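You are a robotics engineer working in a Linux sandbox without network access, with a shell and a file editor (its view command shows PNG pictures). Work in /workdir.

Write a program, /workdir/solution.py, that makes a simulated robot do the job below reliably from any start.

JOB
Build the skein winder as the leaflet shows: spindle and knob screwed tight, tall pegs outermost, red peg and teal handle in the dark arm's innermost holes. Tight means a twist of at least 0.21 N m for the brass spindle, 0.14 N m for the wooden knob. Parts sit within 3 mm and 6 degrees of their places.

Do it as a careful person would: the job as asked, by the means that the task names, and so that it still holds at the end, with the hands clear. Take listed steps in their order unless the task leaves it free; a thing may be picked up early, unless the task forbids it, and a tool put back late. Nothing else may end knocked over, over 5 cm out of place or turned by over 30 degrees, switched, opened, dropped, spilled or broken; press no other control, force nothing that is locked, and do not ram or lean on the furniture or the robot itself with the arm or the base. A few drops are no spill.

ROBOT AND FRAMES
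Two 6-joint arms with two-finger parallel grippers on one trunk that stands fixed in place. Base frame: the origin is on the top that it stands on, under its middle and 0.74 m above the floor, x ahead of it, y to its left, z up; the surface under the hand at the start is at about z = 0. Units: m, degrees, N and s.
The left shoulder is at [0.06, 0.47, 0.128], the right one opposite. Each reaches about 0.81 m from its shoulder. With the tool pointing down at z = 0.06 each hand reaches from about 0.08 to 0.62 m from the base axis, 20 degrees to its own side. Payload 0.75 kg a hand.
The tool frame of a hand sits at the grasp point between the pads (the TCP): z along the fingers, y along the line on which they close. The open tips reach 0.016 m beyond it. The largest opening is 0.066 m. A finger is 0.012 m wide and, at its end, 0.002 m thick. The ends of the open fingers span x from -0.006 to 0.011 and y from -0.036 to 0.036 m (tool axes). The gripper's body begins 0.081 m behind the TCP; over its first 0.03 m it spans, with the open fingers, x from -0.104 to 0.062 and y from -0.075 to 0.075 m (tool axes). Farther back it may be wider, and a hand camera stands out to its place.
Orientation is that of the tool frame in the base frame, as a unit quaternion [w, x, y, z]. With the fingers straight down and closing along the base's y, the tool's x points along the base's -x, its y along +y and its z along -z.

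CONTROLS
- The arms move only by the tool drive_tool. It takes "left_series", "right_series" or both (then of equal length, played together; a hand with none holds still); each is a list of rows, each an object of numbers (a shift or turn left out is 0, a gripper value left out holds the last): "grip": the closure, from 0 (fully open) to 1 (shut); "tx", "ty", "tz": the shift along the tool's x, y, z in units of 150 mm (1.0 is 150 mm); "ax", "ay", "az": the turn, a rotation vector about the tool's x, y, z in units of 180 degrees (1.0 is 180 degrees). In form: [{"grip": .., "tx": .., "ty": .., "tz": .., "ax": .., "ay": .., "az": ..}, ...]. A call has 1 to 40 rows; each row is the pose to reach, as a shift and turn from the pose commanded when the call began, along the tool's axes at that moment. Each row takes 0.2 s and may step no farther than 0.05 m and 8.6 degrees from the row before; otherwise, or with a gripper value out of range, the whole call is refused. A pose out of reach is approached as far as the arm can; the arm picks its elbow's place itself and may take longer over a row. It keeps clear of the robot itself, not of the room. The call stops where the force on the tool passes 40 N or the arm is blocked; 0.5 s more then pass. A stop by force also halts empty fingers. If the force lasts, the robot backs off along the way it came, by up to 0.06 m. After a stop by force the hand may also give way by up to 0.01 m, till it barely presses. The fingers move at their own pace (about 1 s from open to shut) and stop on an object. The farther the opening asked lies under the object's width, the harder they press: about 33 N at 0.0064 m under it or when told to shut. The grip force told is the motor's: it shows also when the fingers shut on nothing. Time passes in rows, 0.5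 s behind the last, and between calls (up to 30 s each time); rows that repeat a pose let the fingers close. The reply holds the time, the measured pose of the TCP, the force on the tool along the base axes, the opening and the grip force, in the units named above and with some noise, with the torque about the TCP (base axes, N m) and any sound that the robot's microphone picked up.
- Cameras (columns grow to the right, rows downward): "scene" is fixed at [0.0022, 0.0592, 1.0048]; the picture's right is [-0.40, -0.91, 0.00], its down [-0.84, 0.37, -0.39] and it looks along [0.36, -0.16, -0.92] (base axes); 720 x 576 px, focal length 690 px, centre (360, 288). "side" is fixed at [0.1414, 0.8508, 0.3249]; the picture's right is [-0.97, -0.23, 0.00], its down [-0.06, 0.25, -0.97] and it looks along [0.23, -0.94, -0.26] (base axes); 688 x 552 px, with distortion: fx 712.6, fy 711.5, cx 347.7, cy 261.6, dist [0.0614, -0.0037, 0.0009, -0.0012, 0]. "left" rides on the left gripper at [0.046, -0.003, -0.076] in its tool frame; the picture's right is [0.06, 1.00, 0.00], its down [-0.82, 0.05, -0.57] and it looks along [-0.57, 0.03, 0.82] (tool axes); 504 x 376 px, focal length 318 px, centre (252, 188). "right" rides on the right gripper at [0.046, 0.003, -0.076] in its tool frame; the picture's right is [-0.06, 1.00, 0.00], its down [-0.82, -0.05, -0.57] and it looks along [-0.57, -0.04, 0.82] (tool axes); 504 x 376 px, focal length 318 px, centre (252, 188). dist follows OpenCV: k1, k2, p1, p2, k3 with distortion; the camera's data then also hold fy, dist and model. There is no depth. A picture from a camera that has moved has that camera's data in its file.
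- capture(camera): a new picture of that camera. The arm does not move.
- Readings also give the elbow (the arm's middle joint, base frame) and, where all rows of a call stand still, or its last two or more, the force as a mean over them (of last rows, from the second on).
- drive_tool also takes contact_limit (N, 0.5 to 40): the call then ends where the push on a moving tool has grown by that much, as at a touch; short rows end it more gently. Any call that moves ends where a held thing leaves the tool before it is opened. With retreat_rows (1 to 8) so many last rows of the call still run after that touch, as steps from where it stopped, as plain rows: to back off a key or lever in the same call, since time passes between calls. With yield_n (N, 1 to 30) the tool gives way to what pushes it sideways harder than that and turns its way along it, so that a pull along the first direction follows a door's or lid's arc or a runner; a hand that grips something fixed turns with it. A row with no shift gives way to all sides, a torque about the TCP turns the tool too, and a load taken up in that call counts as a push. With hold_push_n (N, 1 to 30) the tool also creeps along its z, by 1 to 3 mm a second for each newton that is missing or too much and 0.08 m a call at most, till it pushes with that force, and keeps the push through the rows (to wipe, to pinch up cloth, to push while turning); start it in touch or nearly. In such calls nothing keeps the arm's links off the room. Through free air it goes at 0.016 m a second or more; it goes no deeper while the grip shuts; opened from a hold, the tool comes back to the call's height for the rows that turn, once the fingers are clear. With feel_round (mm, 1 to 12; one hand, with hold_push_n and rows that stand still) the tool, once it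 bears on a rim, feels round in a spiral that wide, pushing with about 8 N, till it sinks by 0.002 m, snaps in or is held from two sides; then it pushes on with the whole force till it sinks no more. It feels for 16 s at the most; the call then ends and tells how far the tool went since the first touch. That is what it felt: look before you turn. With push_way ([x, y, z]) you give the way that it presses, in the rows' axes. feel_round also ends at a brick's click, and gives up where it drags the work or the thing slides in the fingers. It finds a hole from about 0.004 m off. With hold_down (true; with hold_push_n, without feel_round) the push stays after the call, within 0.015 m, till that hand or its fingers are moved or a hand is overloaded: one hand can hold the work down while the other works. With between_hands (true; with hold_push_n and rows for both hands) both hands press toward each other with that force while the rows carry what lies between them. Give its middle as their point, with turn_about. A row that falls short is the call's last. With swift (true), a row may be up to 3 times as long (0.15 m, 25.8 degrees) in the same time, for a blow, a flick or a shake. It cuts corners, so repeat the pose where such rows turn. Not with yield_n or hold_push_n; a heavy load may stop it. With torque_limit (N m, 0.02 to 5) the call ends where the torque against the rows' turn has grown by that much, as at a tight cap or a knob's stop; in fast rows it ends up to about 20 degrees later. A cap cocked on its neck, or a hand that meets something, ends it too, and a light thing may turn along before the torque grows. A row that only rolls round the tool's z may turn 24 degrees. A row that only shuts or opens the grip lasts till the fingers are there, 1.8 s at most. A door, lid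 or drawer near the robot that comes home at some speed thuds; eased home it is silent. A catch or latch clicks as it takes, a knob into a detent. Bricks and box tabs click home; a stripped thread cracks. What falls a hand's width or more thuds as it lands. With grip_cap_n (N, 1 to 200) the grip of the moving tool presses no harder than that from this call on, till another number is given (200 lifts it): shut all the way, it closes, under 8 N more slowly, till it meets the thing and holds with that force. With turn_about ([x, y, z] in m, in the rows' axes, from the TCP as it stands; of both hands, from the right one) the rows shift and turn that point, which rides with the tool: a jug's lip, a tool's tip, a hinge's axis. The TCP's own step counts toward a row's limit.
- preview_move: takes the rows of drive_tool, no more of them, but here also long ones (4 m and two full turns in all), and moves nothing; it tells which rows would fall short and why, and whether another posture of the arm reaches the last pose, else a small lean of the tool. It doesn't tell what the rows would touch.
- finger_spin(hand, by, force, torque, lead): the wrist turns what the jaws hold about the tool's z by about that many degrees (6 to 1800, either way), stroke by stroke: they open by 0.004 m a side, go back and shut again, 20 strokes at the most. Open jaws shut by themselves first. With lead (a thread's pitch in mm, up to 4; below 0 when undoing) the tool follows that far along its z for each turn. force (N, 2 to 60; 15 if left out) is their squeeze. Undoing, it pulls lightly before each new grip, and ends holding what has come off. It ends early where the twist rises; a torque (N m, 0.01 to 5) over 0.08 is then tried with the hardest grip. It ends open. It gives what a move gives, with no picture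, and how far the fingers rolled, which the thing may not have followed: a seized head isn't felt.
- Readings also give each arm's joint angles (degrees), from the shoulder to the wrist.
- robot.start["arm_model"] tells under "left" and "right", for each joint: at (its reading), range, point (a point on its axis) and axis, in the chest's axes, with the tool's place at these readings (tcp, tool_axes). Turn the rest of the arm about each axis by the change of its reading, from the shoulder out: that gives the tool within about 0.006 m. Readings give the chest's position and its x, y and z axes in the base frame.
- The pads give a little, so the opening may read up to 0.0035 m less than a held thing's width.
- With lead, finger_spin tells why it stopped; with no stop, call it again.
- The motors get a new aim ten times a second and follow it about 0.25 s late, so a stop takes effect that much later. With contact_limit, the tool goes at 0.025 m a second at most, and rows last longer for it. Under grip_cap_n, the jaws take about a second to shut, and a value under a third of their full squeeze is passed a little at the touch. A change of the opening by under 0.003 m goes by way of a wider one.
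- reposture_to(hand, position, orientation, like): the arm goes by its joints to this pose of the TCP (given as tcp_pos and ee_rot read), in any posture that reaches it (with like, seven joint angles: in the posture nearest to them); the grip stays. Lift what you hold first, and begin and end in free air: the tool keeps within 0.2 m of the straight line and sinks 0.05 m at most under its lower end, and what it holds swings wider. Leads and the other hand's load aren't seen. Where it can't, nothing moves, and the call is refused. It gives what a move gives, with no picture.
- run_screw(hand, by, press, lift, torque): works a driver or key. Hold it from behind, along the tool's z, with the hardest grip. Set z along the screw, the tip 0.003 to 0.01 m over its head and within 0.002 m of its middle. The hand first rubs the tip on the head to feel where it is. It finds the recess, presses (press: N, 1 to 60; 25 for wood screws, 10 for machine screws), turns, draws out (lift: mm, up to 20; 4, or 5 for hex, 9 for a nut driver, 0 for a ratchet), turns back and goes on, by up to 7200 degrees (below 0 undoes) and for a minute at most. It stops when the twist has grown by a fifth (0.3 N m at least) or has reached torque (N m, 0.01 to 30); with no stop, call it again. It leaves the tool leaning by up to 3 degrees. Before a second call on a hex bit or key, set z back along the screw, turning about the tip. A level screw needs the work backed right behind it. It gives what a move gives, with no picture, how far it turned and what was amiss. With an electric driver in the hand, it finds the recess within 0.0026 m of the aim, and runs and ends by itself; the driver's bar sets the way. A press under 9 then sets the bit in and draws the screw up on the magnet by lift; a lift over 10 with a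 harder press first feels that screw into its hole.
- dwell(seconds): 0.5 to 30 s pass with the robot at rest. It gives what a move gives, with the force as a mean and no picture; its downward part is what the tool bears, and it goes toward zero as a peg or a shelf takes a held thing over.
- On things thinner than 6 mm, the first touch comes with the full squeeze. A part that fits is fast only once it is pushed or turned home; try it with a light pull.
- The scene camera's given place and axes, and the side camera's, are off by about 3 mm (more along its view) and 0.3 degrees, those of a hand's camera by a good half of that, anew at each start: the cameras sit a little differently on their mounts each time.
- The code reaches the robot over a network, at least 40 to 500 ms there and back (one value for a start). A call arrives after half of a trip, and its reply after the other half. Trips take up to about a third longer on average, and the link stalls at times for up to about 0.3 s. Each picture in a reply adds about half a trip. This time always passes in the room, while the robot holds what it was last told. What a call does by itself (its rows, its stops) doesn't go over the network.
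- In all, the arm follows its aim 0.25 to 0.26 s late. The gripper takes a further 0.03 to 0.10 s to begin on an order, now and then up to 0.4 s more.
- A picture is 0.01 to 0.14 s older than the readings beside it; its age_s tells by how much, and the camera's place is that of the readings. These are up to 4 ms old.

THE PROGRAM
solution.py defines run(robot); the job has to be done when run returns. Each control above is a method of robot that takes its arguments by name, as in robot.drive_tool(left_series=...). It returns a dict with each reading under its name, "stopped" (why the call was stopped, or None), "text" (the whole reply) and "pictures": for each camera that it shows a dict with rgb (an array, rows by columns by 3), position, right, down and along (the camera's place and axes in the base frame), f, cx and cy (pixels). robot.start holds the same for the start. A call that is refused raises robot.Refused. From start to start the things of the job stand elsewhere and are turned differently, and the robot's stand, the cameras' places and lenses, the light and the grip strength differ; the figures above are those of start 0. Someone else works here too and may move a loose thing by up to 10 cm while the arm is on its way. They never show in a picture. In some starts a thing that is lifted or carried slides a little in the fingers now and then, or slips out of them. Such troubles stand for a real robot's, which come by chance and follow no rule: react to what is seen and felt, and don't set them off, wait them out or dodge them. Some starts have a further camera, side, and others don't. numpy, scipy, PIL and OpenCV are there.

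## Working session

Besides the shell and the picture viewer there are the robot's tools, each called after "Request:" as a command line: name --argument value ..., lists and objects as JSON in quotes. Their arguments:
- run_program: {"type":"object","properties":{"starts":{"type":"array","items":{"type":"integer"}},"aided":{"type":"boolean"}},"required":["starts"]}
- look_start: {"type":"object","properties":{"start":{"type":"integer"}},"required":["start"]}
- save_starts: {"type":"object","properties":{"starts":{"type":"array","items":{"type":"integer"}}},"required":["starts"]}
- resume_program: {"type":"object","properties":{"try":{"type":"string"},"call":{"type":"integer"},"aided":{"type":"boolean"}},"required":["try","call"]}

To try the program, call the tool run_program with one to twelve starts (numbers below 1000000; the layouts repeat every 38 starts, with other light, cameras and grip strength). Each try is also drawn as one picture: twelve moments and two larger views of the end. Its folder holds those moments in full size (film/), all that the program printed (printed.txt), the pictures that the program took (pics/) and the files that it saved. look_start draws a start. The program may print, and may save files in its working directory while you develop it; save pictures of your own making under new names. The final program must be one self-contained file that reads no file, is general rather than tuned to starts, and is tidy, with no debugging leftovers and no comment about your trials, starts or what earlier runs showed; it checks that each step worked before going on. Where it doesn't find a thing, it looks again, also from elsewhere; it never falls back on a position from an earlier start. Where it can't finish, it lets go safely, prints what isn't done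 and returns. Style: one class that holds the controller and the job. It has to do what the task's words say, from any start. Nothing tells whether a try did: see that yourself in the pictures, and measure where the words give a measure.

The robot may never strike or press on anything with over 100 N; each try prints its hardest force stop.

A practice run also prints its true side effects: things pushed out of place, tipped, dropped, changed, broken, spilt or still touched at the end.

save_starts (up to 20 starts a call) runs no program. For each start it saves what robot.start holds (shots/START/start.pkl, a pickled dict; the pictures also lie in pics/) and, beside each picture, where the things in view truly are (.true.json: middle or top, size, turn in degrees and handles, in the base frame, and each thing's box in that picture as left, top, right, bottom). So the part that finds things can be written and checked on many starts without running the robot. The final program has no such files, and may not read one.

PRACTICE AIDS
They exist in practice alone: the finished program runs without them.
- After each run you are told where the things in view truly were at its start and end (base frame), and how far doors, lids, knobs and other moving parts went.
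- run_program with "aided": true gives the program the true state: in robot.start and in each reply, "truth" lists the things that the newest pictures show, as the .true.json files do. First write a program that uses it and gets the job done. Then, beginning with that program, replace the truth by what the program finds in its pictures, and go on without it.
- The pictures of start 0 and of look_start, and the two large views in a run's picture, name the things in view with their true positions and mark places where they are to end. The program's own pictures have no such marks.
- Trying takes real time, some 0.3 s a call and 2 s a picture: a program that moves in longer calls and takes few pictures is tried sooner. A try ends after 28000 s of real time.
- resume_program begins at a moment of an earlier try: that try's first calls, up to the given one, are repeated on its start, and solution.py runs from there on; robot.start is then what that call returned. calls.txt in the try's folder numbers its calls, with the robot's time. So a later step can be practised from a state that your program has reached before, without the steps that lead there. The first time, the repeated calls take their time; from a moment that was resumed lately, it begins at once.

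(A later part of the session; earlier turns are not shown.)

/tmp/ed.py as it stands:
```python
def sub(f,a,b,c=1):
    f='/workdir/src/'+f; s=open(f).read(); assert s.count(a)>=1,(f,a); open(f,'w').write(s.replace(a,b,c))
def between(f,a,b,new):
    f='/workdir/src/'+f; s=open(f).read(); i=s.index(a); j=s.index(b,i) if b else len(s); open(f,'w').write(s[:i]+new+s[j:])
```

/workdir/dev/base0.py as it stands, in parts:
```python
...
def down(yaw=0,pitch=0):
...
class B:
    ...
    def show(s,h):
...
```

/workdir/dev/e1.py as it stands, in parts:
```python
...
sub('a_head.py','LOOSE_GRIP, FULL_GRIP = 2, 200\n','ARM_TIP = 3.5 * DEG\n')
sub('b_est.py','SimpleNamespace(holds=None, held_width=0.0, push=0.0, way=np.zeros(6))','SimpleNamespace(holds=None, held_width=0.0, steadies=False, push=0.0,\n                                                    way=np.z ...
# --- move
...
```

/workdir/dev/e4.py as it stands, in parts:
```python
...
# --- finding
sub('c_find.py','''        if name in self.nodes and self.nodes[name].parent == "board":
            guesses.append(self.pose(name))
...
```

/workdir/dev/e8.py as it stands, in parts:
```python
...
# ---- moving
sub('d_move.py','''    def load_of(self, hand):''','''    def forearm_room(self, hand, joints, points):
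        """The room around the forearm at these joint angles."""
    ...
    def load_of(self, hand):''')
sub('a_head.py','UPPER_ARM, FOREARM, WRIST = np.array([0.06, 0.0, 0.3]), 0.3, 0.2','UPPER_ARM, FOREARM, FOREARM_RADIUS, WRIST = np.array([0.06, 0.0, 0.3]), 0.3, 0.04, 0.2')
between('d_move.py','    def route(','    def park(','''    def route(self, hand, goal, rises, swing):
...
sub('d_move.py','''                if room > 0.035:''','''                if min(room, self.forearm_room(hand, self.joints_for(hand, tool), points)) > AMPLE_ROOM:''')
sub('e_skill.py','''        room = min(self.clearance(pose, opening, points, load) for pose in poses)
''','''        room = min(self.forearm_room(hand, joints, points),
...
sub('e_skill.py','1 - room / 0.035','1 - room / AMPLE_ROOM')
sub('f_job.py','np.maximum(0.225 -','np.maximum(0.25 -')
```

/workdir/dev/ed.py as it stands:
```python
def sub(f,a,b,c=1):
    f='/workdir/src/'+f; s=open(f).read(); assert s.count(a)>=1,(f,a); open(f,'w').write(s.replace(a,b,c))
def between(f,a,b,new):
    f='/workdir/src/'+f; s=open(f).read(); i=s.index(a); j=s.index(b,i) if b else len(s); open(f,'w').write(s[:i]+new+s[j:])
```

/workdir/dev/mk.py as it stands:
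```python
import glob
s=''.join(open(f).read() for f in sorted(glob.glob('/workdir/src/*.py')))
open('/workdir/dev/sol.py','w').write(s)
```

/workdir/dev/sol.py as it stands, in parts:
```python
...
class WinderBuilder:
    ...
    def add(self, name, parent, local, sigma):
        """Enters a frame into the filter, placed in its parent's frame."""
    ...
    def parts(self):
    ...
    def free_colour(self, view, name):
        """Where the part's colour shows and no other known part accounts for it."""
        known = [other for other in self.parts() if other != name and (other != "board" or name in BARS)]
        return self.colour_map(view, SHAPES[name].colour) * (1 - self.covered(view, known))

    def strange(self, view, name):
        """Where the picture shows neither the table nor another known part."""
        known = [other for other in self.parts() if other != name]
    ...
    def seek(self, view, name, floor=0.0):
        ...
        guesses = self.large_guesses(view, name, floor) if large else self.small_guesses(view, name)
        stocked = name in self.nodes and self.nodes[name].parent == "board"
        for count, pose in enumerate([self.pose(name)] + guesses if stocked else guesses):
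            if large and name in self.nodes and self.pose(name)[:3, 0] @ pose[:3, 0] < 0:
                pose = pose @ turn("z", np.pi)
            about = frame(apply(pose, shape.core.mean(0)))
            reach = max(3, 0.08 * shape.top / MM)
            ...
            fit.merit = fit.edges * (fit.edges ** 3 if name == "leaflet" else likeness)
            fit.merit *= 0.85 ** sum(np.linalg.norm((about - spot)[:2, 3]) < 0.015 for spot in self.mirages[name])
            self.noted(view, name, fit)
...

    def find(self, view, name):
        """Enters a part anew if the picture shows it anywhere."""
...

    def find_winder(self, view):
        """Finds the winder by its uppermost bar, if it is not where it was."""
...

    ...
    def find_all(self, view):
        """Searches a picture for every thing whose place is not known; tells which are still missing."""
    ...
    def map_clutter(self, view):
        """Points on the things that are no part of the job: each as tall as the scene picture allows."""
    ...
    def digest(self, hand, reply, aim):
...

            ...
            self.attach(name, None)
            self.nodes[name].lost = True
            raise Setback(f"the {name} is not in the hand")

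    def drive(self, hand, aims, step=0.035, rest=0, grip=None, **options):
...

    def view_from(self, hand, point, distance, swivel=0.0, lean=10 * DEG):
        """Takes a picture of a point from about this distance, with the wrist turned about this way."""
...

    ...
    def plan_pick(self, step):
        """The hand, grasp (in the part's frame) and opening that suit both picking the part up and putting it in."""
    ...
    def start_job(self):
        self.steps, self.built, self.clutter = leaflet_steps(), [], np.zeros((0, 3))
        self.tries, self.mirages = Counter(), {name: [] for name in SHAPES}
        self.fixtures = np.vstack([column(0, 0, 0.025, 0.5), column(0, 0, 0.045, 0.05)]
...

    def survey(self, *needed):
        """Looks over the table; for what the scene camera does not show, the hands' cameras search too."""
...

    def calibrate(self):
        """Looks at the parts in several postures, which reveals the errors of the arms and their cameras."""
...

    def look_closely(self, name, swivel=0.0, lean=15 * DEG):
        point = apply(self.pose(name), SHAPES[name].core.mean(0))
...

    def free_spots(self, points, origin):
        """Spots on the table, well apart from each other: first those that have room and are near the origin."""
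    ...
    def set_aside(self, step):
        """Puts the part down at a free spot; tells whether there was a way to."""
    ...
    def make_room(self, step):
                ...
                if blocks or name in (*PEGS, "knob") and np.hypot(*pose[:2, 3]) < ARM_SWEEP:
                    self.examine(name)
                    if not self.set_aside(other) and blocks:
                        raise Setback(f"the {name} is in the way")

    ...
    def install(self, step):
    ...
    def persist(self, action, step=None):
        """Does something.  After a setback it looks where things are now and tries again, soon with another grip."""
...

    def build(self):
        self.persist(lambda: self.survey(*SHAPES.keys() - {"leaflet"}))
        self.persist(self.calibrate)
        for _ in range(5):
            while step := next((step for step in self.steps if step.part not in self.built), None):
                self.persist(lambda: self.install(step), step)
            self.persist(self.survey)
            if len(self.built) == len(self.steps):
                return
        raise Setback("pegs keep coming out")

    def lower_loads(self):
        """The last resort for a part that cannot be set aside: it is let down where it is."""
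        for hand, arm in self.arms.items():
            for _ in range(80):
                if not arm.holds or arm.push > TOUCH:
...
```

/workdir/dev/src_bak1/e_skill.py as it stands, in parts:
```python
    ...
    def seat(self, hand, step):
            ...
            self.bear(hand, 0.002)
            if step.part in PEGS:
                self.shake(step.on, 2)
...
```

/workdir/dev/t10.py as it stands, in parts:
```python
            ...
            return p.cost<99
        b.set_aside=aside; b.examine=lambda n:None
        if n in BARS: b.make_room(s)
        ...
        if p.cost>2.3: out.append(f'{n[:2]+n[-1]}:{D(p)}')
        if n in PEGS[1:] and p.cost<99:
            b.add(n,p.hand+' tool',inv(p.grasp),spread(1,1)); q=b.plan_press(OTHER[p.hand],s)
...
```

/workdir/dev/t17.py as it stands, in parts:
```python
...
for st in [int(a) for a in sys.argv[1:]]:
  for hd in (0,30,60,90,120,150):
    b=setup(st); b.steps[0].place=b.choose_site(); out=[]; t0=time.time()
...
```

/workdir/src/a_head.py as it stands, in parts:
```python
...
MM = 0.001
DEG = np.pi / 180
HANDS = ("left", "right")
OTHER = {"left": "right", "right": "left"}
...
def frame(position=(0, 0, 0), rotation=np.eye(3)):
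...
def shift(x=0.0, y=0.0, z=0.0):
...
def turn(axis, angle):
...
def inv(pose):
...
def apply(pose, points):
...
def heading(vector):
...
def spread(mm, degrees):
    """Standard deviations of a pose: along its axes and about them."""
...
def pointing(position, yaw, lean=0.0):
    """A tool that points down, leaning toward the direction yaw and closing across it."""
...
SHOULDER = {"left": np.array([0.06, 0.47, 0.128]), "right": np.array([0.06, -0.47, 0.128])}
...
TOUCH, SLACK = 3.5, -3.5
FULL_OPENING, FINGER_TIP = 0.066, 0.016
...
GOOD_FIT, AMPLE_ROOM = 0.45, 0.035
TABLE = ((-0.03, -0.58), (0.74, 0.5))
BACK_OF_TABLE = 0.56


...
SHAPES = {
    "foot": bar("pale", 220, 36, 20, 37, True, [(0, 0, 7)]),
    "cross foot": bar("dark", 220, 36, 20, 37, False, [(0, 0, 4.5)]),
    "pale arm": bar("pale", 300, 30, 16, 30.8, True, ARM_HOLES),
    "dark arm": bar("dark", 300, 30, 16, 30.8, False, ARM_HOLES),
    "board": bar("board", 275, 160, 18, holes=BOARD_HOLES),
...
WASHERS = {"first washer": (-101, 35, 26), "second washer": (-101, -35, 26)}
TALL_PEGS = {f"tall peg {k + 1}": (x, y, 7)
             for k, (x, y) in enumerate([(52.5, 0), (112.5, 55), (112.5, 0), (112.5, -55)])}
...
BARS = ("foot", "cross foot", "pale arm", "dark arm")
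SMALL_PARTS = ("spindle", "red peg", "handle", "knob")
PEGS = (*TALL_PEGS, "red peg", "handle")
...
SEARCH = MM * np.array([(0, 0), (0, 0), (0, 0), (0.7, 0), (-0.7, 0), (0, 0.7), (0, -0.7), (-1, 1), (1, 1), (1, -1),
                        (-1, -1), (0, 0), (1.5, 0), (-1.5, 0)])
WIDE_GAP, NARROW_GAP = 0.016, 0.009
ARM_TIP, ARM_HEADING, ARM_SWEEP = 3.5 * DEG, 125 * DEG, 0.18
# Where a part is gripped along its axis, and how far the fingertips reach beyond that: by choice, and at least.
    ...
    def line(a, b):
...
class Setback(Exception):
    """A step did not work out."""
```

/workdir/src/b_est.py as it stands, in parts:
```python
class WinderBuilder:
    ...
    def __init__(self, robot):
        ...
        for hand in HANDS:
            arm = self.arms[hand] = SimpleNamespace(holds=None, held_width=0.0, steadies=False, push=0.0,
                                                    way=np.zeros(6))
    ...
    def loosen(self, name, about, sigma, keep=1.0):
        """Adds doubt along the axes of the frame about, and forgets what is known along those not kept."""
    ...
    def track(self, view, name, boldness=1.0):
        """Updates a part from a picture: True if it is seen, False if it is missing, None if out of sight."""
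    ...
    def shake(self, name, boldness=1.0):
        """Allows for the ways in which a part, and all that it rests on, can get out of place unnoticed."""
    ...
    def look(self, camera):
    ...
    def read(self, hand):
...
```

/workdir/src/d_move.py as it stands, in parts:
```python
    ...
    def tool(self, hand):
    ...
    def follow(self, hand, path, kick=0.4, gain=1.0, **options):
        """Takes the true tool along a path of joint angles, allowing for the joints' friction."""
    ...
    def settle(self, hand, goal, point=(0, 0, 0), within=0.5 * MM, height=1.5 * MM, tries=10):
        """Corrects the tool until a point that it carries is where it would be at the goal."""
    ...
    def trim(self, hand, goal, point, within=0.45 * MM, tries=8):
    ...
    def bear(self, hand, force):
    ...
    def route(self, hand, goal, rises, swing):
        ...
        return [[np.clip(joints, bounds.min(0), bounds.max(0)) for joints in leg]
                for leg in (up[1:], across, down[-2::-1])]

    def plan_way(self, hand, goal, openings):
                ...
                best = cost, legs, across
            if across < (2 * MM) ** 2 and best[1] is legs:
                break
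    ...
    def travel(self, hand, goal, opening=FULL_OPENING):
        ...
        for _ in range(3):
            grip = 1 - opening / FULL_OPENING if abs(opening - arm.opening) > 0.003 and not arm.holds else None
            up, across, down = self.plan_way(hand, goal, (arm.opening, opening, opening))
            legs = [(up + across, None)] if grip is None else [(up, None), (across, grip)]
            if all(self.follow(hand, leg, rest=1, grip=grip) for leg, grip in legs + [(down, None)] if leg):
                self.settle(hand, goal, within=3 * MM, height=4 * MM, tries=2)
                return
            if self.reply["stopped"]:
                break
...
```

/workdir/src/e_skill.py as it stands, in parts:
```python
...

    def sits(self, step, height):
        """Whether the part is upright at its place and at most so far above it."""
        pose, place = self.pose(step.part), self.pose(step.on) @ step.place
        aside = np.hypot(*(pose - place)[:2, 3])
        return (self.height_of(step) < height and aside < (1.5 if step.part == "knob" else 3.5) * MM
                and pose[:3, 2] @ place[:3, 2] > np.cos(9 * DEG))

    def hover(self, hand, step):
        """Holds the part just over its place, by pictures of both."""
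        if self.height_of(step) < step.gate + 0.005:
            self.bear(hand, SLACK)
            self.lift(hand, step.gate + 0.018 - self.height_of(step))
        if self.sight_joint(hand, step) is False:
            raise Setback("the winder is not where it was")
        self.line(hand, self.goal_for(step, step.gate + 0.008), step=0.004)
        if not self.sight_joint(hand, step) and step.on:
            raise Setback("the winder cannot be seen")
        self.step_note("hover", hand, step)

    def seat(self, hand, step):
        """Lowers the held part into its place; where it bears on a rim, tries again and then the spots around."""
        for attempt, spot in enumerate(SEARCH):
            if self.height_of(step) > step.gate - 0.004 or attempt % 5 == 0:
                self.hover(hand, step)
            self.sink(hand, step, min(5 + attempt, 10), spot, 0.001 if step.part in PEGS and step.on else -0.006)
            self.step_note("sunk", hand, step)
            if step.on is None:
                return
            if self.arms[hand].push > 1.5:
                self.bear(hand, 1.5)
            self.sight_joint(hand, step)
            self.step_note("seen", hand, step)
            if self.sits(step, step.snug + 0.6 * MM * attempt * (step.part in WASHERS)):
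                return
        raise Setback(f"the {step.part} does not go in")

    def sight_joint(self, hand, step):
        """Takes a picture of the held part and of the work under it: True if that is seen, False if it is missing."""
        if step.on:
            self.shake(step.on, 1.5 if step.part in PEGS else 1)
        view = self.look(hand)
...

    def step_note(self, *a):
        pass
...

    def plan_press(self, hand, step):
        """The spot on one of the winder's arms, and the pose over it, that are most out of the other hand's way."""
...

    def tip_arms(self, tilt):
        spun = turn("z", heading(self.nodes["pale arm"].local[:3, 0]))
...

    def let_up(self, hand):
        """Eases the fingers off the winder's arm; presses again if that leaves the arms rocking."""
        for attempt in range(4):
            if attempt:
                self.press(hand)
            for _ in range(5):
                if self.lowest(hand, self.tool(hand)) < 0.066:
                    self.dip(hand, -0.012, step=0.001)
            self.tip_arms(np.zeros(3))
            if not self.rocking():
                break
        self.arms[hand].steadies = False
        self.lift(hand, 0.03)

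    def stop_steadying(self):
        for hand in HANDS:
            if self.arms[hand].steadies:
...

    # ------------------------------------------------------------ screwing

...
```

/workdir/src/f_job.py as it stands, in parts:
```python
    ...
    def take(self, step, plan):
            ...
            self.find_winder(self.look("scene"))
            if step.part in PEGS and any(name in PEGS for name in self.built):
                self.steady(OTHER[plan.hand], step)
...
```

```bash
cd /workdir/dev; cat > e9.py <<'EOF'
from ed import *
sub('d_move.py','for leg in (up[1:], across, down[-2::-1])]','for leg in (up[1:], across, down[::-1] if rises[1] else [])]')
sub('d_move.py','            if across < (2 * MM) ** 2 and best[1] is legs:','            if across < (2 * MM) ** 2:')
between('d_move.py','            grip = 1 - opening / FULL_OPENING if abs','                self.settle(hand, goal, within=3 * MM','''            up, across, down = self.plan_way(hand, goal, (arm.opening, opening, opening))
            legs = [(up + across, None), (down, None)]
            if not arm.holds and abs(opening - arm.opening) > 0.003:
                legs[:1] = (up, None), (across, 1 - opening / FULL_OPENING)
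            if all(self.follow(hand, leg, rest=1, grip=grip) for leg, grip in legs if leg):
''')
# ---- seating
between('e_skill.py','    def sits(','    def step_note(','''    def sits(self, step, height):
        """Whether the part is upright at its place and at most so far above it."""
        name = step.part
        pose, place = self.pose(name), self.pose(step.on) @ step.place
        aside, tilt = 1.5 if name == "knob" else 3.5, 9
        if name in PEGS:
            aside, tilt = (10, 9) if self.holder_of(name) else (3.5, 6)
        return (self.height_of(step) < height and np.hypot(*(pose - place)[:2, 3]) < aside * MM
                and pose[:3, 2] @ place[:3, 2] > np.cos(tilt * DEG))

    def peek(self, hand, step):
        """Looks at the spindle from one side, as the pale arm in the hand hides it from straight above."""
        points, arm = self.obstacles(hand, self.bed_of(step)), self.arms[hand]
        above = self.goal_for(step, step.gate + 0.025)
        sides = [pose for y in (-0.04, 0.04) if self.reach(hand, pose := above @ shift(-0.02, y)) is not None]
        self.line(hand, max(sides, key=lambda pose: self.clearance(pose, arm.opening, points, self.load_of(hand)),
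                            default=above))
        seen = self.sight_joint(hand, step)
        self.line(hand, self.goal_for(step, step.gate + 0.025))
        return seen

    def hover(self, hand, step):
        """Holds the part just over its place, by pictures of both."""
        if self.height_of(step) < step.gate + 0.005:
            self.bear(hand, SLACK)
            self.lift(hand, step.gate + 0.018 - self.height_of(step))
        peeked = step.part == "pale arm" and self.peek(hand, step)
        if not peeked and self.sight_joint(hand, step) is False:
            raise Setback("the winder is not where it was")
        self.line(hand, self.goal_for(step, step.gate + 0.008), step=0.004)
        if not self.sight_joint(hand, step, 0.1 if peeked else 1) and step.on and not peeked:
            raise Setback("the winder cannot be seen")
        self.step_note("hover", hand, step)

    def seat(self, hand, step):
        """Lowers the held part into its place; where it bears on a rim, tries again and then the spots around."""
        name = step.part
        for attempt, spot in enumerate(SEARCH):
            if self.height_of(step) > step.gate - 0.004 or attempt % (5 if name in WASHERS else 3) == 0:
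                self.hover(hand, step)
            self.sink(hand, step, min(5 + attempt, 10), spot, 0.001 if name in PEGS and step.on else -0.006)
            self.step_note("sunk", hand, step)
            if step.on is None:
                return
            if self.arms[hand].push > 1.5:
                self.bear(hand, 1.5)
            self.sight_joint(hand, step)
            self.step_note("seen", hand, step)
            if self.sits(step, step.snug + attempt * MM * (0.6 if name in WASHERS else 0.4 * (name in BARS))):
                return
        raise Setback(f"the {name} does not go in")

    def sight_joint(self, hand, step, boldness=1.0):
        """Takes a picture of the held part and of the work under it: True if that is seen, False if it is missing."""
        if step.on:
            self.shake(step.on, 1.5 if step.part in PEGS else boldness)
        view = self.look(hand)
        if view.seen.get(step.part) is False and not any(self.track(view, step.part, bold) for bold in (4, 8, 16)):
            if step.on and self.height_of(step) > step.gate + 0.015:
                raise Setback(f"the {step.part} has slipped in the fingers")
        bars = [name for name in self.built[::-1] if name in BARS and step.on]
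        if any(view.seen.get(name) or self.track(view, name, 4 * boldness) for name in bars):
            return True
        return False if False in map(view.seen.get, bars) else None

''')
# ---- steadying
between('e_skill.py','    def plan_press(','    def tip_arms(','''    def press_poses(self):
        """The ways to hold the winder's arms down, as (part, spot on it, turn of the tool)."""
        yaws, origin = np.arange(0, 360, 22.5) * DEG, np.zeros(3)
        for name, along in itertools.product(("pale arm", "dark arm"), (-0.075, 0.075)):
            for yaw, lean in itertools.product(yaws, np.array([0, 25, 45, 60]) * DEG):
                yield name, (along, 0, SHAPES[name].top), pointing(origin, yaw, lean)
        for name in TALL_PEGS:
            if name in self.built:
                outward = heading((self.pose(name) - self.pose("spindle"))[:3, 3])
                leaning = [pointing(origin, outward + half) @ turn("x", lean * DEG)
                           for half in (0, np.pi) for lean in (-20, 20)]
                for attitude in [pointing(origin, yaw) for yaw in yaws] + leaning:
                    yield name, (0, 0, SHAPES[name].top), attitude

    def over(self, press, height):
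        """The tool pose so far over a spot to press on, a little outward, as the spot will move that way."""
        spot = apply(self.pose(press.part), press.spot)
        outward = heading(spot - self.pose("spindle")[:3, 3])
        return (frame(spot + [0.002 * np.cos(outward), 0.002 * np.sin(outward), height]) @ press.attitude
                @ shift(z=-FINGER_TIP))

    def workings(self, hand, step):
        """The ways in which the hand can put its peg in, as (cost, turn of the peg, points that the arm fills)."""
        if step is None:
            yield 0, None, cKDTree(self.body_of(hand, self.tool(hand)))
        for cost, spin in self.spins_for(hand, step) if step else []:
            if np.isfinite(cost):
                step.spin = turn("z", spin)
                body = [self.body_of(hand, self.goal_for(step, lift)) for lift in (0, 0.04)]
                yield cost, step.spin, cKDTree(np.vstack(body))

    def plan_press(self, hand, step):
        """The way to hold the winder's arms down that keeps farthest from the pegs and the other hand; or None."""
        workings, options = list(self.workings(OTHER[hand], step)), []
        coming = [apply(self.pose(step.on) @ step.place, SHAPES[step.part].cloud)] if step else []
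        around = {name: np.vstack([self.obstacles(hand, [*BARS, name]), *coming]) for name in self.built}
        for name, spot, attitude in self.press_poses():
            press = SimpleNamespace(part=name, spot=spot, attitude=attitude)
            goal = self.over(press, 0.004)
            cost = self.stance(hand, goal, PRESS_OPENING, around[name]) + (name in PEGS)
            if np.isinf(cost) or min(self.clearance(shift(z=rise) @ goal, PRESS_OPENING, around[name])
                                     for rise in (-0.008, 0.04, 0.08, 0.12)) < 0.024:
                continue
            body = self.body_of(hand, goal)
            for more, spin, tree in workings:
                gap = min(tree.query(body, distance_upper_bound=0.09)[0].min(), 0.09)
                if gap > AMPLE_ROOM:
                    options.append(SimpleNamespace(**vars(press), spin=spin, cost=cost + more + 70 * (0.09 - gap), gap=gap))
        return min(options, key=lambda option: option.cost, default=None)

    def steady(self, hand, step=None):
        """Presses on the winder's arms, or on a tall peg that is in, while the other hand puts a peg in.

        Left to themselves the arms tip at a touch, spring back and rattle their pegs out."""
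        self.park(OTHER[hand])
        press = self.plan_press(hand, step)
        if press is None:
            self.step_note("steady NONE", hand, None)
            return
        if step:
            step.spin = press.spin
        self.step_note("steady %s %s %.0f c%.1f gap%.0f lean%.0f" % (hand[0], press.part[:2] + press.part[-1], press.spot[0] / MM, press.cost, press.gap / MM, np.arccos(-press.attitude[2, 2]) / DEG), hand, None)
        self.travel(hand, self.over(press, 0.035), PRESS_OPENING)
        self.arms[hand].steadies = press
        self.press(hand)
        self.look(hand)

    def press(self, hand):
        """Bears on the spot under the fingertips, which tips the winder's arms as far as they go."""
        arm, press = self.arms[hand], self.arms[hand].steadies
        press.height = apply(self.pose(press.part), press.spot)[2]
        for height in (0.014, 0.006):
            self.shake(press.part)
            if press.part in PEGS:
                self.loosen(press.part, self.pose(press.part), spread(0, (1.5, 1.5, 0)))
            self.look(hand)
            self.line(hand, self.over(press, height), step=0.004)
        self.trim(hand, self.over(press, 0), [0, 0, FINGER_TIP], within=0.8 * MM)
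        toward = apply(inv(self.pose("spindle")) @ self.pose(press.part), press.spot) * [1, 1, 0]
        lever = np.linalg.norm(toward)
        for _ in range(25):
            depth = press.height - self.lowest(hand, self.tool(hand))
            if depth > 0.018:
                raise Setback(f"the {press.part} is not under the fingers")
            if depth > -0.003 and arm.push > PRESS_MOMENT / lever + 3 * (depth < 0.03 * lever):
                break
            self.dip(hand, 0.003 if depth < 0 or lever < 0.1 else 0.002, step=0.002)
        self.tip_arms(np.cross([0, 0, ARM_TIP], toward) / lever)
        self.step_note("pressed d%.1f P%.1f" % (depth / MM, arm.push), hand, None)

''')
between('e_skill.py','    def let_up(','    def stop_steadying(','''    def let_up(self, hand):
        """Eases the fingers off the winder; presses again if that leaves its arms rocking."""
        arm = self.arms[hand]
        for attempt in range(4):
            if attempt:
                self.press(hand)
            for _ in range(6):
                if self.lowest(hand, self.tool(hand)) < arm.steadies.height + 0.009:
                    self.dip(hand, -0.012, step=0.001)
            self.tip_arms(np.zeros(3))
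            if not self.rocking():
                break
        arm.steadies = None
        self.lift(hand, 0.03)

''')
sub('e_skill.py','''    # ------------------------------------------------------------ screwing''','''    def calm(self):
        """Brings the winder's arms to rest, if they rock."""
        for hand in HANDS:
            self.park(hand)
        if self.rocking():
            self.steady("left")
            self.stop_steadying()

    # ------------------------------------------------------------ screwing''')
sub('b_est.py','steadies=False','steadies=None')
sub('a_head.py','ARM_TIP, ARM_HEADING','PRESS_OPENING, PRESS_MOMENT = 0.003, 0.52\nARM_TIP, ARM_HEADING')
sub('f_job.py','''            if step.part in PEGS and any(name in PEGS for name in self.built):''','''            if step.part in PEGS:''')
EOF
python3 e9.py; python3 mk.py
sed -i 's/if n in PEGS\[1:\]/if n in PEGS/' t10.py t17.py
python3 - <<'EOF'
import re
s=open('/workdir/dev/t17.py').read()
s=re.sub(r'\(f"\{q\[1\].*?" if q', '(f"{q.part[:2]+q.part[-1]}{q.spot[0]*1000:.0f} l{np.arccos(-q.attitude[2,2])/DEG:.0f} g{q.gap*1000:.0f} c{q.cost:.1f}" if q', s)
s=s.replace('(0,30,60,90,120,150)','(20,50,80,110)')
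open('/workdir/dev/t17.py','w').write(s)
s=open('/workdir/dev/t10.py').read()
s=s.replace('q[5]','q.gap').replace('b.examine=lambda n:None','b.examine=lambda n:True')
open('/workdir/dev/t10.py','w').write(s)
EOF
(timeout 500 python3 t17.py 0 > a.txt 2>&1 &) ; timeout 500 python3 t17.py 10; cat a.txt
```

```text
10 [250. -43.] 20 r12/0.8:pam75 l60 g46 c5.1 | r0/0.1:pam75 l25 g89 c0.4 | nopick | r0/-0.0:ta10 l0 g90 c1.4 | l0/-0.1:ta40 l20 g63 c4.5 | r-36/5.6:ta30 l20 g88 c3.3 13s
10 [250. -43.] 50 r0/0.3:pam75 l45 g72 c3.1 | r24/2.1:ta10 l0 g67 c4.1 | r0/-0.0:ta20 l0 g90 c1.2 | r0/0.1:ta10 l0 g90 c1.3 | l0/0.3:ta40 l20 g68 c4.0 | r12/1.1:ta10 l0 g59 c5.0 8s
10 [250. -43.] 80 r24/1.9:NONE | r0/0.3:dam-75 l25 g90 c2.4 | r0/0.3:ta20 l20 g90 c1.9 | r0/-0.2:ta10 l0 g89 c1.3 | l0/0.4:ta30 l20 g68 c3.7 | l24/2.9:ta20 l20 g45 c6.2 7s
10 [250. -43.] 110 r12/0.8:dam-75 l60 g46 c5.1 | r0/0.1:dam-75 l25 g89 c0.4 | nopick | r0/-0.0:ta10 l0 g90 c1.4 | l12/0.6:ta30 l20 g51 c5.8 | r24/5.3:ta10 l20 g37 c6.0 14s
0 [310. -24.] 20 r24/2.0:NONE | r0/0.1:pam75 l25 g89 c0.5 | r24/2.2:ta20 l20 g90 c3.0 | r0/0.0:ta10 l0 g90 c1.5 | r12/0.7:NONE | r0/0.2:ta10 l20 g68 c4.2 8s
0 [310. -24.] 50 r12/0.9:pam75 l45 g57 c3.7 | r24/2.8:ta10 l20 g61 c4.8 | r0/-0.1:ta20 l0 g90 c1.6 | r0/0.1:ta10 l0 g90 c1.3 | r12/2.6:NONE | r0/0.3:ta10 l20 g68 c3.9 9s
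0 [310. -24.] 80 r24/2.4:NONE | r0/0.2:dam-75 l25 g79 c1.9 | r12/1.2:ta20 l0 g90 c1.3 | r0/-0.1:ta10 l0 g90 c1.3 | r12/1.2:NONE | r0/0.3:ta20 l20 g68 c3.8 8s
0 [310. -24.] 110 r24/2.0:NONE | r0/0.1:dam-75 l25 g89 c0.5 | r24/2.2:ta20 l20 g90 c3.0 | r0/0.0:ta10 l0 g90 c1.5 | r0/0.3:ta30 l20 g68 c4.1 | r12/1.0:ta20 l20 g50 c5.4 9s
```

```bash
cd /workdir/dev; cat > e10.py <<'EOF'
from ed import *
between('e_skill.py','    def press_poses(','    def over(','''    def press_poses(self):
        """The ways to hold the winder's arms down, as (cost, part, spot on it, turn of the tool)."""
        yaws, origin = np.arange(0, 360, 22.5) * DEG, np.zeros(3)
        for name, along in itertools.product(("pale arm", "dark arm"), (-0.075, 0.075)):
            for yaw, lean in itertools.product(yaws, np.array([0, 25, 45, 60]) * DEG):
                yield 0, name, (along, 0, SHAPES[name].top), pointing(origin, yaw, lean)
        for name in TALL_PEGS:
            outward = heading((self.pose(name) - self.pose("spindle"))[:3, 3])
            for yaw, lean in itertools.product(yaws, np.array([0, -20, 20, -35, 35]) * DEG):
                if name in self.built:
                    cost = 1 + abs(lean) * (1 + 2 * abs(np.sin(yaw - outward)))
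                    yield cost, name, (0, 0, SHAPES[name].top), pointing(origin, yaw) @ turn("x", lean)

''')
sub('e_skill.py','for name, spot, attitude in self.press_poses():','for cost, name, spot, attitude in self.press_poses():')
sub('e_skill.py','cost = self.stance(hand, goal, PRESS_OPENING, around[name]) + (name in PEGS)','cost += self.stance(hand, goal, PRESS_OPENING, around[name])')
sub('e_skill.py','if gap > AMPLE_ROOM:','if gap > 0.028:')
EOF
python3 e10.py; python3 mk.py
(timeout 500 python3 t17.py 0 19 > a.txt 2>&1 &) ; timeout 500 python3 t17.py 10 14; sleep 10; cat a.txt
```

```text
10 [250. -43.] 20 r12/0.8:pam75 l60 g46 c5.1 | r0/0.1:pam75 l25 g89 c0.4 | nopick | r0/-0.0:ta10 l0 g90 c1.4 | l0/-0.1:ta40 l35 g90 c3.6 | r-36/5.6:ta30 l20 g90 c3.7 15s
10 [250. -43.] 50 r0/0.3:pam75 l45 g72 c3.1 | r24/2.1:ta10 l0 g67 c4.1 | r0/-0.0:ta20 l0 g90 c1.2 | r0/0.1:ta10 l0 g90 c1.3 | l0/0.3:ta40 l20 g84 c3.6 | r12/1.1:ta10 l35 g84 c4.0 10s
10 [250. -43.] 80 r24/1.9:NONE | r0/0.3:dam-75 l25 g90 c2.4 | r0/0.3:ta20 l0 g90 c2.0 | r0/-0.2:ta10 l0 g89 c1.3 | l0/0.4:ta30 l35 g89 c3.4 | l24/2.9:ta40 l35 g62 c5.1 10s
10 [250. -43.] 110 r12/0.8:dam-75 l60 g46 c5.1 | r0/0.1:dam-75 l25 g89 c0.4 | nopick | r0/-0.0:ta10 l0 g90 c1.4 | l12/0.6:ta30 l35 g68 c4.6 | r24/5.3:ta10 l35 g80 c4.0 15s
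14 [280. -24.] 20 r24/2.0:pam75 l60 g72 c2.9 | r0/0.1:pam75 l25 g89 c0.5 | r24/2.2:ta10 l20 g90 c2.5 | r0/-0.0:ta10 l0 g90 c1.5 | r12/0.5:ta30 l35 g45 c6.3 | r24/3.9:ta10 l35 g89 c4.0 13s
14 [280. -24.] 50 r12/0.8:pam75 l60 g89 c1.5 | r24/2.3:ta10 l35 g81 c4.3 | r0/-0.0:ta20 l0 g90 c1.2 | r0/0.1:ta10 l0 g90 c1.3 | r12/1.1:ta20 l35 g69 c5.0 | r0/0.8:ta10 l20 g84 c3.6 9s
14 [280. -24.] 80 r24/2.0:NONE | r0/0.3:dam-75 l45 g90 c1.5 | r12/1.2:ta20 l0 g90 c1.3 | r0/-0.2:ta10 l0 g90 c1.4 | r12/1.2:ta10 l35 g68 c5.3 | r12/1.1:ta20 l35 g83 c4.3 11s
14 [280. -24.] 110 r24/2.0:dam-75 l60 g72 c2.9 | r0/0.1:dam-75 l25 g89 c0.5 | r24/2.2:ta10 l20 g90 c2.5 | r0/-0.0:ta10 l0 g90 c1.5 | r12/0.8:ta30 l35 g86 c4.1 | r24/3.5:ta10 l35 g80 c3.9 12s
0 [310. -24.] 20 r24/2.0:NONE | r0/0.1:pam75 l25 g89 c0.5 | r24/2.2:ta10 l35 g90 c2.7 | r0/0.0:ta10 l0 g90 c1.5 | r12/0.7:ta30 l35 g45 c6.9 | r0/0.2:ta10 l35 g90 c3.3 10s
0 [310. -24.] 50 r12/0.9:pam75 l45 g57 c3.7 | r24/2.8:ta10 l35 g86 c4.5 | r0/-0.1:ta20 l0 g90 c1.6 | r0/0.1:ta10 l0 g90 c1.3 | r12/2.6:ta20 l35 g69 c4.9 | r0/0.3:ta10 l20 g84 c3.5 11s
0 [310. -24.] 80 r24/2.4:NONE | r0/0.2:dam-75 l25 g79 c1.9 | r12/1.2:ta20 l0 g90 c1.3 | r0/-0.1:ta10 l0 g90 c1.3 | r12/1.2:ta10 l35 g68 c5.3 | r0/0.3:ta20 l35 g89 c3.4 10s
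0 [310. -24.] 110 r24/2.0:NONE | r0/0.1:dam-75 l25 g89 c0.5 | r24/2.2:ta10 l35 g90 c2.7 | r0/0.0:ta10 l0 g90 c1.5 | r0/0.3:ta30 l35 g83 c3.7 | r12/1.0:ta10 l35 g66 c5.3 10s
19 [250. -43.] 20 r12/0.7:pam75 l60 g57 c3.6 | r0/0.2:pam75 l25 g89 c0.7 | r12/1.1:ta10 l35 g90 c3.2 | r0/0.0:ta10 l0 g90 c1.4 | nopick | r0/5.0:ta10 l35 g90 c3.3 10s
19 [250. -43.] 50 r0/0.2:pam75 l60 g90 c1.4 | r24/2.1:ta10 l0 g67 c4.1 | r0/-0.0:ta20 l0 g90 c1.2 | r0/0.1:ta10 l0 g90 c1.4 | nopick | r0/5.0:ta10 l35 g90 c3.5 10s
19 [250. -43.] 80 r12/1.9:NONE | r0/0.3:dam-75 l60 g90 c1.5 | r0/0.3:ta20 l0 g90 c1.8 | r0/-0.2:ta10 l0 g90 c1.3 | nopick | nopick 9s
19 [250. -43.] 110 r12/0.7:dam-75 l60 g57 c3.6 | r0/0.2:dam-75 l25 g89 c0.7 | r12/1.1:ta10 l35 g90 c3.2 | r0/0.0:ta10 l0 g90 c1.4 | nopick | r0/4.9:ta10 l35 g61 c5.5 10s
```

```bash
cd /workdir/dev; cat > e11.py <<'EOF'
from ed import *
sub('e_skill.py','gap = min(tree.query(body, distance_upper_bound=0.09)[0].min(), 0.09)','gap = min(tree.query(body, distance_upper_bound=0.075)[0].min(), 0.075)')
sub('e_skill.py','70 * (0.09 - gap)','80 * (0.075 - gap)')
# ---- finding
sub('c_find.py','''        """Where the part's colour shows and no other known part accounts for it."""
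        known = [other for other in self.parts() if other != name and (other != "board" or name in BARS)]
''','''        """Where the part's colour shows and no other known part accounts for it.

        The board has the colour of the tall pegs, so a lost one is sought there last."""
        on_board = name not in (*BARS, *TALL_PEGS) or name in TALL_PEGS and name in self.elusive
        known = [other for other in self.parts() if other != name and not (other == "board" and on_board)]
''')
sub('c_find.py','''        stocked = name in self.nodes and self.nodes[name].parent == "board"
        for count, pose in enumerate([self.pose(name)] + guesses if stocked else guesses):
''','''        stocked = name in self.nodes and self.nodes[name].parent == "board"
        if stocked or not large and self.known(name) and self.nodes[name].parent is None:
            guesses.insert(0, self.pose(name))
        for count, pose in enumerate(guesses):
''')
sub('c_find.py','fit.merit *= 0.85 **','fit.merit *= 0.8 **')
sub('c_find.py','''    def find_winder(''','''    def lose(self, name):
        """The part is not where it was thought to be; what looked like it there counts less from now on."""
        self.nodes[name].lost = True
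        self.mirages[name].append(frame(self.middle_of(name)))

    def middle_of(self, name):
        return apply(self.pose(name), SHAPES[name].core.mean(0))

    def find_winder(''')
sub('e_skill.py','''            self.nodes[name].lost = True
            self.mirages[name].append(frame(apply(self.pose(name), SHAPES[name].core.mean(0))))
''','''            self.lose(name)
''')
sub('f_job.py','self.tries, self.mirages = Counter(), {name: [] for name in SHAPES}','self.tries, self.mirages, self.elusive = Counter(), {name: [] for name in SHAPES}, set()')
between('f_job.py','    def survey(','    def calibrate(','''    def park_both(self):
        for hand in HANDS:
            self.park(hand)

    def survey(self, *needed):
        """Looks over the table and the winder, and searches for those of the needed things that do not show."""
        self.park_both()
        for name in PEGS:
            if name in self.built:
                self.loosen(name, self.pose(name), spread((0, 0, 0.5), (4, 4, 0)))
        view = self.look("scene")
        if self.built:
            self.find_winder(view)
        for name, seen in view.seen.items():
            if seen is False and self.nodes[name].parent is None and name not in self.built:
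                self.find(view, name)
        for step in self.steps:
            if step.on in self.built:
                self.inspect(step, view.seen.get(step.part))
        self.find_all(view)
        self.map_clutter(view)
        for name in needed:
            self.search_for(name)

    def search_for(self, name):
        """Makes sure where a thing is.  The hands' cameras search the table for it, first where it was last."""
        spots = [(self.middle_of(name) * [1, 1, 0], swivel) for swivel in (60, -60)] if name in self.nodes else []
        spots += [(np.array([x, side * y, 0]), 0) for side in (1, -1) for x, y in SEARCH_SPOTS]
        while not (self.known(name) and self.examine(name)):
            if not spots:
                self.elusive.add(name)
                raise Setback(f"the {name} is nowhere to be seen")
            point, swivel = spots.pop(0)
            self.find_all(self.look_at(point, 0.28, swivel * DEG) or self.look("scene"))

    def inspect(self, step, seen):
        """Takes a close look at a part of which it is not sure whether it sits in its place on the winder."""
        name, node = step.part, self.nodes[step.part]
        off = inv(self.pose(step.on) @ step.place) @ self.pose(name)
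        if name in self.built:
            sure = name not in PEGS or seen and off[2, 2] > np.cos(4 * DEG)
        else:
            sure = node.parent != step.on and not node.lost
        if sure or np.linalg.norm(off[:3, 3]) > 0.03:
            return
        lost, node.lost = node.lost, False
        if lost or name in PEGS:
            self.add(name, step.on, shift(z=0.001) @ step.place @ step.spin, spread((0.5, 0.5, 3), (4, 4, 0.5)))
        looks = []
        for swivel in self.random.uniform(-90, 0) * DEG + np.array([0, np.pi / 2]):
            view = self.look_at(self.middle_of(name), 0.16, swivel, 30 * DEG)
            looks.append(view and (view.seen.get(name) or self.track(view, name, 2)))
        node.lost = not any(looks) and (lost or False in looks)
        self.step_note("inspected %s %s" % (name, looks), "left", step)
        if name in self.built and (node.lost or not self.sits(step, step.play)):
            self.built.remove(name)

''')
between('f_job.py','    def look_closely(','    def free_spots(','''    def look_at(self, point, distance, swivel=0.0, lean=15 * DEG):
        """A picture of a point from the nearer hand that is free to take it, or None."""
        for hand in sorted(HANDS, key=lambda side: np.linalg.norm(point - SHOULDER[side]) + bool(self.arms[side].holds)):
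            self.park(OTHER[hand])
            if view := self.view_from(hand, point, distance, swivel, lean):
                return view
        return None

    def examine(self, name):
        """Takes close looks at a loose small part till they agree on how it rests; tells whether it is there."""
        if SHAPES[name].profile is None or self.nodes[name].parent is not None:
            return True
        misses = 0
        for swivel in np.array([0, 70, -70]) * DEG:
            view = self.look_at(self.middle_of(name), 0.16, swivel)
            if view is None:
                break
            was = self.pose(name)
            found = self.find(view, name)
            moved = inv(was) @ self.pose(name)
            self.step_note("examined %s %s %s" % (name, view.seen.get(name), found), "left", None)
            if found and view.seen.get(name) and np.linalg.norm(moved[:3, 3]) < 0.005 and moved[2, 2] > 0.95:
                break
            misses += not found and not view.seen.get(name)
            if misses == 2:
                self.lose(name)
                return False
        return True

''')
sub('f_job.py','''                    self.examine(name)
                    if not self.set_aside(other) and blocks:''','''                    self.search_for(name)
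                    if not self.set_aside(other) and blocks:''')
sub('f_job.py','''            self.examine(name)
            plan = self.plan_pick(step)
''','''            if not self.examine(name):
                raise Setback(f"the {name} is not where it was")
            plan = self.plan_pick(step)
''')
between('f_job.py','    def build(','    def lower_loads(','''    def build(self):
        self.persist(lambda: self.survey(*BARS, "board"))
        self.persist(self.calibrate)
        self.persist(lambda: self.survey(*SMALL_PARTS))
        for _ in range(6):
            while step := next((step for step in self.steps if step.part not in self.built), None):
                self.persist(lambda: self.install(step), step)
            self.persist(self.calm)
            self.persist(self.survey)
            self.persist(self.park_both)
            if len(self.built) == len(self.steps) and not self.rocking():
                return
        raise Setback("pegs keep coming out")

''')
sub('e_skill.py','''        for hand in HANDS:
            self.park(hand)
        if self.rocking():''','''        self.park_both()
        if self.rocking():''')
sub('f_job.py','''    def park_both(self):
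        for hand in HANDS:
            self.park(hand)

''','')
sub('d_move.py','''    def view_from(''','''    def park_both(self):
        for hand in HANDS:
            self.park(hand)

    def view_from(''')
sub('a_head.py','BACK_OF_TABLE = 0.56','BACK_OF_TABLE = 0.56\nSEARCH_SPOTS = [(0.15, 0.05), (0.33, 0.05), (0.5, 0.05), (0.62, 0.2), (0.5, 0.3), (0.33, 0.3), (0.15, 0.3)]')
EOF
python3 e11.py; python3 mk.py; python3 -c "import sol"; grep -n "look_closely\|examine(" sol.py; cat wrap.py; cat dbg.py | head -40
```

```text
1730:        while not (self.known(name) and self.examine(name)):
1835:    def examine(self, name):
1940:            if not self.examine(name):
import sys; sys.path.insert(0,'/workdir/dev')
from harness import *
@guarded
def run(b):
    b.watch=True
    b.run()
import sys; sys.path.insert(0,'/workdir/dev')
from sol import *
import sol, pickle, json, time
np.set_printoptions(precision=2,suppress=True,linewidth=200)
NAME={'winder foot':'foot','peg board':'board','brass spindle':'spindle','wooden knob':'knob','teal handle':'handle'}
def tpose(t):
    n=NAME.get(t['name'],t['name']); c=t['centre']
    if n=='board': return frame([c[0],c[1],0])@turn('z',(t['yaw']+90)*DEG)
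    return frame([c[0],c[1],c[2]-t['size'][2]/2])@turn('z',t['yaw']*DEG)
def draw(b,view,sc=1.5,names=None,gam=.7):
    im=(255*(view.rgb[...,::-1]/255)**gam).astype(np.uint8); im[view.blind>0,0]=140
    im=cv2.resize(im,None,fx=sc,fy=sc,interpolation=cv2.INTER_CUBIC)
    O=b.others_in(view); seen=getattr(view,'seen',{})
    for n,p in O.items():
        if names and n not in names: continue
        s=b.in_sight(view,n,p,O)
        if s is None: continue
        col={True:(0,200,0),False:(0,0,255),None:(255,0,255)}[seen.get(n)]
        for u in s.pixels: cv2.circle(im,tuple(np.round(((u+.5)*sc-.5)*16).astype(int).tolist()),9,col,-1,cv2.LINE_AA,4)
    return im
```

```bash
cd /workdir/dev; cat > e12.py <<'EOF'
from ed import *
sub('f_job.py','self.tries, self.mirages, self.elusive = Counter(), {name: [] for name in SHAPES}, set()','''self.tries, self.mirages = Counter(), {name: [] for name in SHAPES}
        self.last_seen, self.elusive = {}, set()''')
sub('f_job.py','''[(self.middle_of(name) * [1, 1, 0], swivel) for swivel in (60, -60)] if name in self.nodes else []''','''[(self.last_seen[name] * [1, 1, 0], swivel) for swivel in (60, -60) if name in self.last_seen]''')
sub('f_job.py','''                self.lose(name)
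                return False
        return True
''','''                self.lose(name)
                return False
        self.last_seen[name] = self.middle_of(name)
        return True
''')
sub('e_skill.py','''            raise Setback(f"the {name} is not where it was")

    def close_in''','''            raise Setback(f"the {name} is not where it was")
        self.last_seen[name] = self.middle_of(name)

    def close_in''')
sub('d_move.py','''            self.nodes[name].lost = True
            raise''','''            self.nodes[name].lost, self.last_seen[name] = True, self.middle_of(name)
            raise''')
sub('f_job.py','''            self.search_for(name)

    def search_for''','''            self.search_for(name)
        self.park_both()

    def search_for''')
sub('f_job.py','''            self.persist(self.park_both)
''','')
sub('e_skill.py','''        for name in TALL_PEGS:
            outward''','''        for name in TALL_PEGS.keys() & self.built:
            outward''')
sub('e_skill.py','''                if name in self.built:
                    cost = 1 + abs(lean) * (1 + 2 * abs(np.sin(yaw - outward)))
                    yield cost, name, (0, 0, SHAPES[name].top), pointing(origin, yaw) @ turn("x", lean)''','''                cost = 1 + abs(lean) * (1 + 2 * abs(np.sin(yaw - outward)))
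                yield cost, name, (0, 0, SHAPES[name].top), pointing(origin, yaw) @ turn("x", lean)''')
EOF
python3 e12.py; python3 mk.py; python3 -c "import sol"; python3 -m pyflakes sol.py 2>/dev/null; (timeout 400 python3 t10.py 0 10 19 14 22 > a.txt 2>&1 &) ; timeout 400 python3 t10.py 2 3 8 24 27; sleep 20; cat a.txt
```

```text
2  [25.  1.] 105 hae:up_r0n/0.2@28,-38 pam:l0/2.9 knb:lay_r-132/8.3@36,-36 knb:lay_r84/4.9@34,-44 knb:up_r-36/5.5@34,-44 knb:NONE ta1:r24/2.3 ta3:r24/2.3 hae:press47 80s
3  [34. -1.] 105 knb:up_r0n/0.1@14,-14 hae:up_r-48n/4.4@12,8 ta1:r24/2.4 ta1:pressNONE ta3:r24/2.8 17s
8  [27. -2.] 105 reg:up_l0n/0.2@12,16 hae:r-36/5.3 14s
24  [28. -2.] 105 reg:up_l0n/0.1@46,14 knb:r0/2.4 15s
27 ['leaflet'] [25. -3.] 105 reg:up_r0n/-0.0@34,-38 crt:l0/2.3 ta1:press45 hae:r36/5.4 29s
0  [31. -2.] 65 knb:up_l0n/0.1@12,20 ta2:r24/2.8 reg:r24/2.9 15s
10  [25. -4.] 105 hae:up_l12n/0.5@44,10 ta1:pressNONE 12s
19  [25. -4.] 105 knb:up_r0n/0.1@36,-44 hae:up_r0n/0.2@48,-14 spe:r-36/4.1 ta1:press46 reg:lay_r-84/5.4@13,-22 reg:up_r-48/4.4@12,-22 41s
14  [28. -2.] 105 knb:up_r-12/4.5@16,-24 hae:r24/3.4 26s
22  [25. -4.] 105 knb:up_l0n/1.2@12,14 spe:r-24/2.5 ta1:press46 11s
```

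```bash
cd /workdir; cp -r src dev/src_bak5; diff solution.py dev/wrap.py && echo same
```

```text
same
```

Request:
run_program --starts '[14,27]' --aided true

```text
start 14: the program ran to its end; ended at 3058 s after 2202 calls; force stops 0; side effects: none; picture: runs/041_start14/film.png
truly, at the start (base frame, m): winder foot middle [0.397, -0.033, 0.01], turned -82.0 degrees; cross foot middle [0.365, 0.17, 0.01], turned 168.0 degrees; nylon washer middle [0.281, -0.257, 0.028], turned -91.0 degrees; nylon washer middle [0.28, -0.327, 0.028], turned -91.0 degrees; pale arm middle [0.34, 0.258, 0.008], turned 0.0 degrees; dark arm middle [0.347, 0.326, 0.008], turned 172.0 degrees; tall peg middle [0.494, -0.24, 0.057], turned -91.0 degrees; tall peg middle [0.493, -0.295, 0.057], turned -91.0 degrees; tall peg middle [0.492, -0.35, 0.057], turned -91.0 degrees; tall peg middle [0.433, -0.294, 0.057], turned -91.0 degrees; red peg middle [0.5, -0.111, 0.024], turned 96.0 degrees; teal handle middle [0.107, -0.078, 0.034], turned 9.0 degrees; brass spindle middle [0.245, 0.073, 0.034], turned 4.0 degrees; wooden knob middle [0.449, -0.196, 0.01], turned -118.0 degrees; peg board middle [0.381, -0.293, 0.013], turned -91.0 degrees; skein winder leaflet middle [0.639, -0.012, 0.133], turned -91.0 degrees
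truly, at the end (base frame, m): winder foot middle [0.292, -0.03, 0.01], turned -122.0 degrees; cross foot middle [0.292, -0.03, 0.01], turned -32.0 degrees; nylon washer middle [0.292, -0.031, 0.043], turned -67.0 degrees; nylon washer middle [0.292, -0.03, 0.062], turned -98.0 degrees; pale arm middle [0.292, -0.03, 0.053], turned -90.0 degrees; dark arm middle [0.292, -0.03, 0.053], turned 180.0 degrees; tall peg middle [0.157, -0.029, 0.1], turned -27.0 degrees; tall peg middle [0.427, -0.031, 0.099], turned 150.0 degrees; tall peg middle [0.293, 0.105, 0.099], turned 20.0 degrees; tall peg middle [0.291, -0.165, 0.099], turned 105.0 degrees; red peg middle [0.237, -0.03, 0.074], turned 154.0 degrees; teal handle middle [0.347, -0.03, 0.083], turned -15.0 degrees; brass spindle middle [0.292, -0.03, 0.038], turned -15.0 degrees; wooden knob middle [0.292, -0.03, 0.075], turned -174.0 degrees; roof frame middle [0.298, 0.477, 0.025], turned -90.0 degrees; yellow bird middle [0.388, 0.503, 0.04], turned -90.0 degrees
Gave up, as pegs keep coming out. Not in place: nothing, but unchecked.

start 27: the program ran to its end; ended at 3042 s after 1647 calls; force stops 0; side effects: none; picture: runs/041_start27/film.png
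truly, at the start (base frame, m): winder foot middle [0.335, 0.048, 0.01], turned -6.0 degrees; cross foot middle [0.388, 0.117, 0.01], turned -1.0 degrees; nylon washer middle [0.29, -0.177, 0.028], turned -92.0 degrees; nylon washer middle [0.288, -0.247, 0.028], turned -92.0 degrees; pale arm middle [0.373, 0.172, 0.008], turned -2.0 degrees; dark arm middle [0.3, 0.265, 0.008], turned 170.0 degrees; tall peg middle [0.504, -0.164, 0.057], turned -92.0 degrees; tall peg middle [0.502, -0.219, 0.057], turned -92.0 degrees; tall peg middle [0.5, -0.274, 0.057], turned -92.0 degrees; tall peg middle [0.442, -0.217, 0.057], turned -92.0 degrees; red peg middle [0.305, -0.061, 0.024], turned -59.0 degrees; teal handle middle [0.627, -0.332, 0.034], turned -1.0 degrees; brass spindle middle [0.414, -0.019, 0.034], turned 12.0 degrees; wooden knob middle [0.21, -0.265, 0.01], turned -11.0 degrees; peg board middle [0.39, -0.215, 0.013], turned -92.0 degrees; skein winder leaflet middle [0.644, -0.042, 0.133], turned -90.0 degrees
truly, at the end (base frame, m): winder foot middle [0.254, -0.036, 0.01], turned -34.0 degrees; cross foot middle [0.254, -0.036, 0.01], turned 56.0 degrees; nylon washer middle [0.253, -0.036, 0.043], turned -56.0 degrees; nylon washer middle [0.254, -0.036, 0.062], turned -98.0 degrees; pale arm middle [0.253, -0.036, 0.053], turned -94.0 degrees; dark arm middle [0.253, -0.036, 0.053], turned -4.0 degrees; tall peg middle [0.119, -0.027, 0.099], turned 130.0 degrees; tall peg middle [0.388, -0.045, 0.099], turned -51.0 degrees; tall peg middle [0.334, -0.146, 0.025], turned -152.0 degrees; tall peg middle [0.129, 0.385, 0.008], turned 140.0 degrees; red peg middle [0.198, -0.032, 0.074], turned -36.0 degrees; teal handle middle [0.627, -0.332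, 0.034], turned -1.0 degrees; brass spindle middle [0.254, -0.036, 0.038], turned 7.0 degrees; wooden knob middle [0.254, -0.036, 0.075], turned 59.0 degrees; roof frame middle [0.298, 0.477, 0.025], turned -90.0 degrees; yellow bird middle [0.388, 0.503, 0.04], turned -90.0 degrees
Gave up, as the tall peg 1 cannot be picked up. Not in place: tall peg 1, tall peg 4, handle.
```

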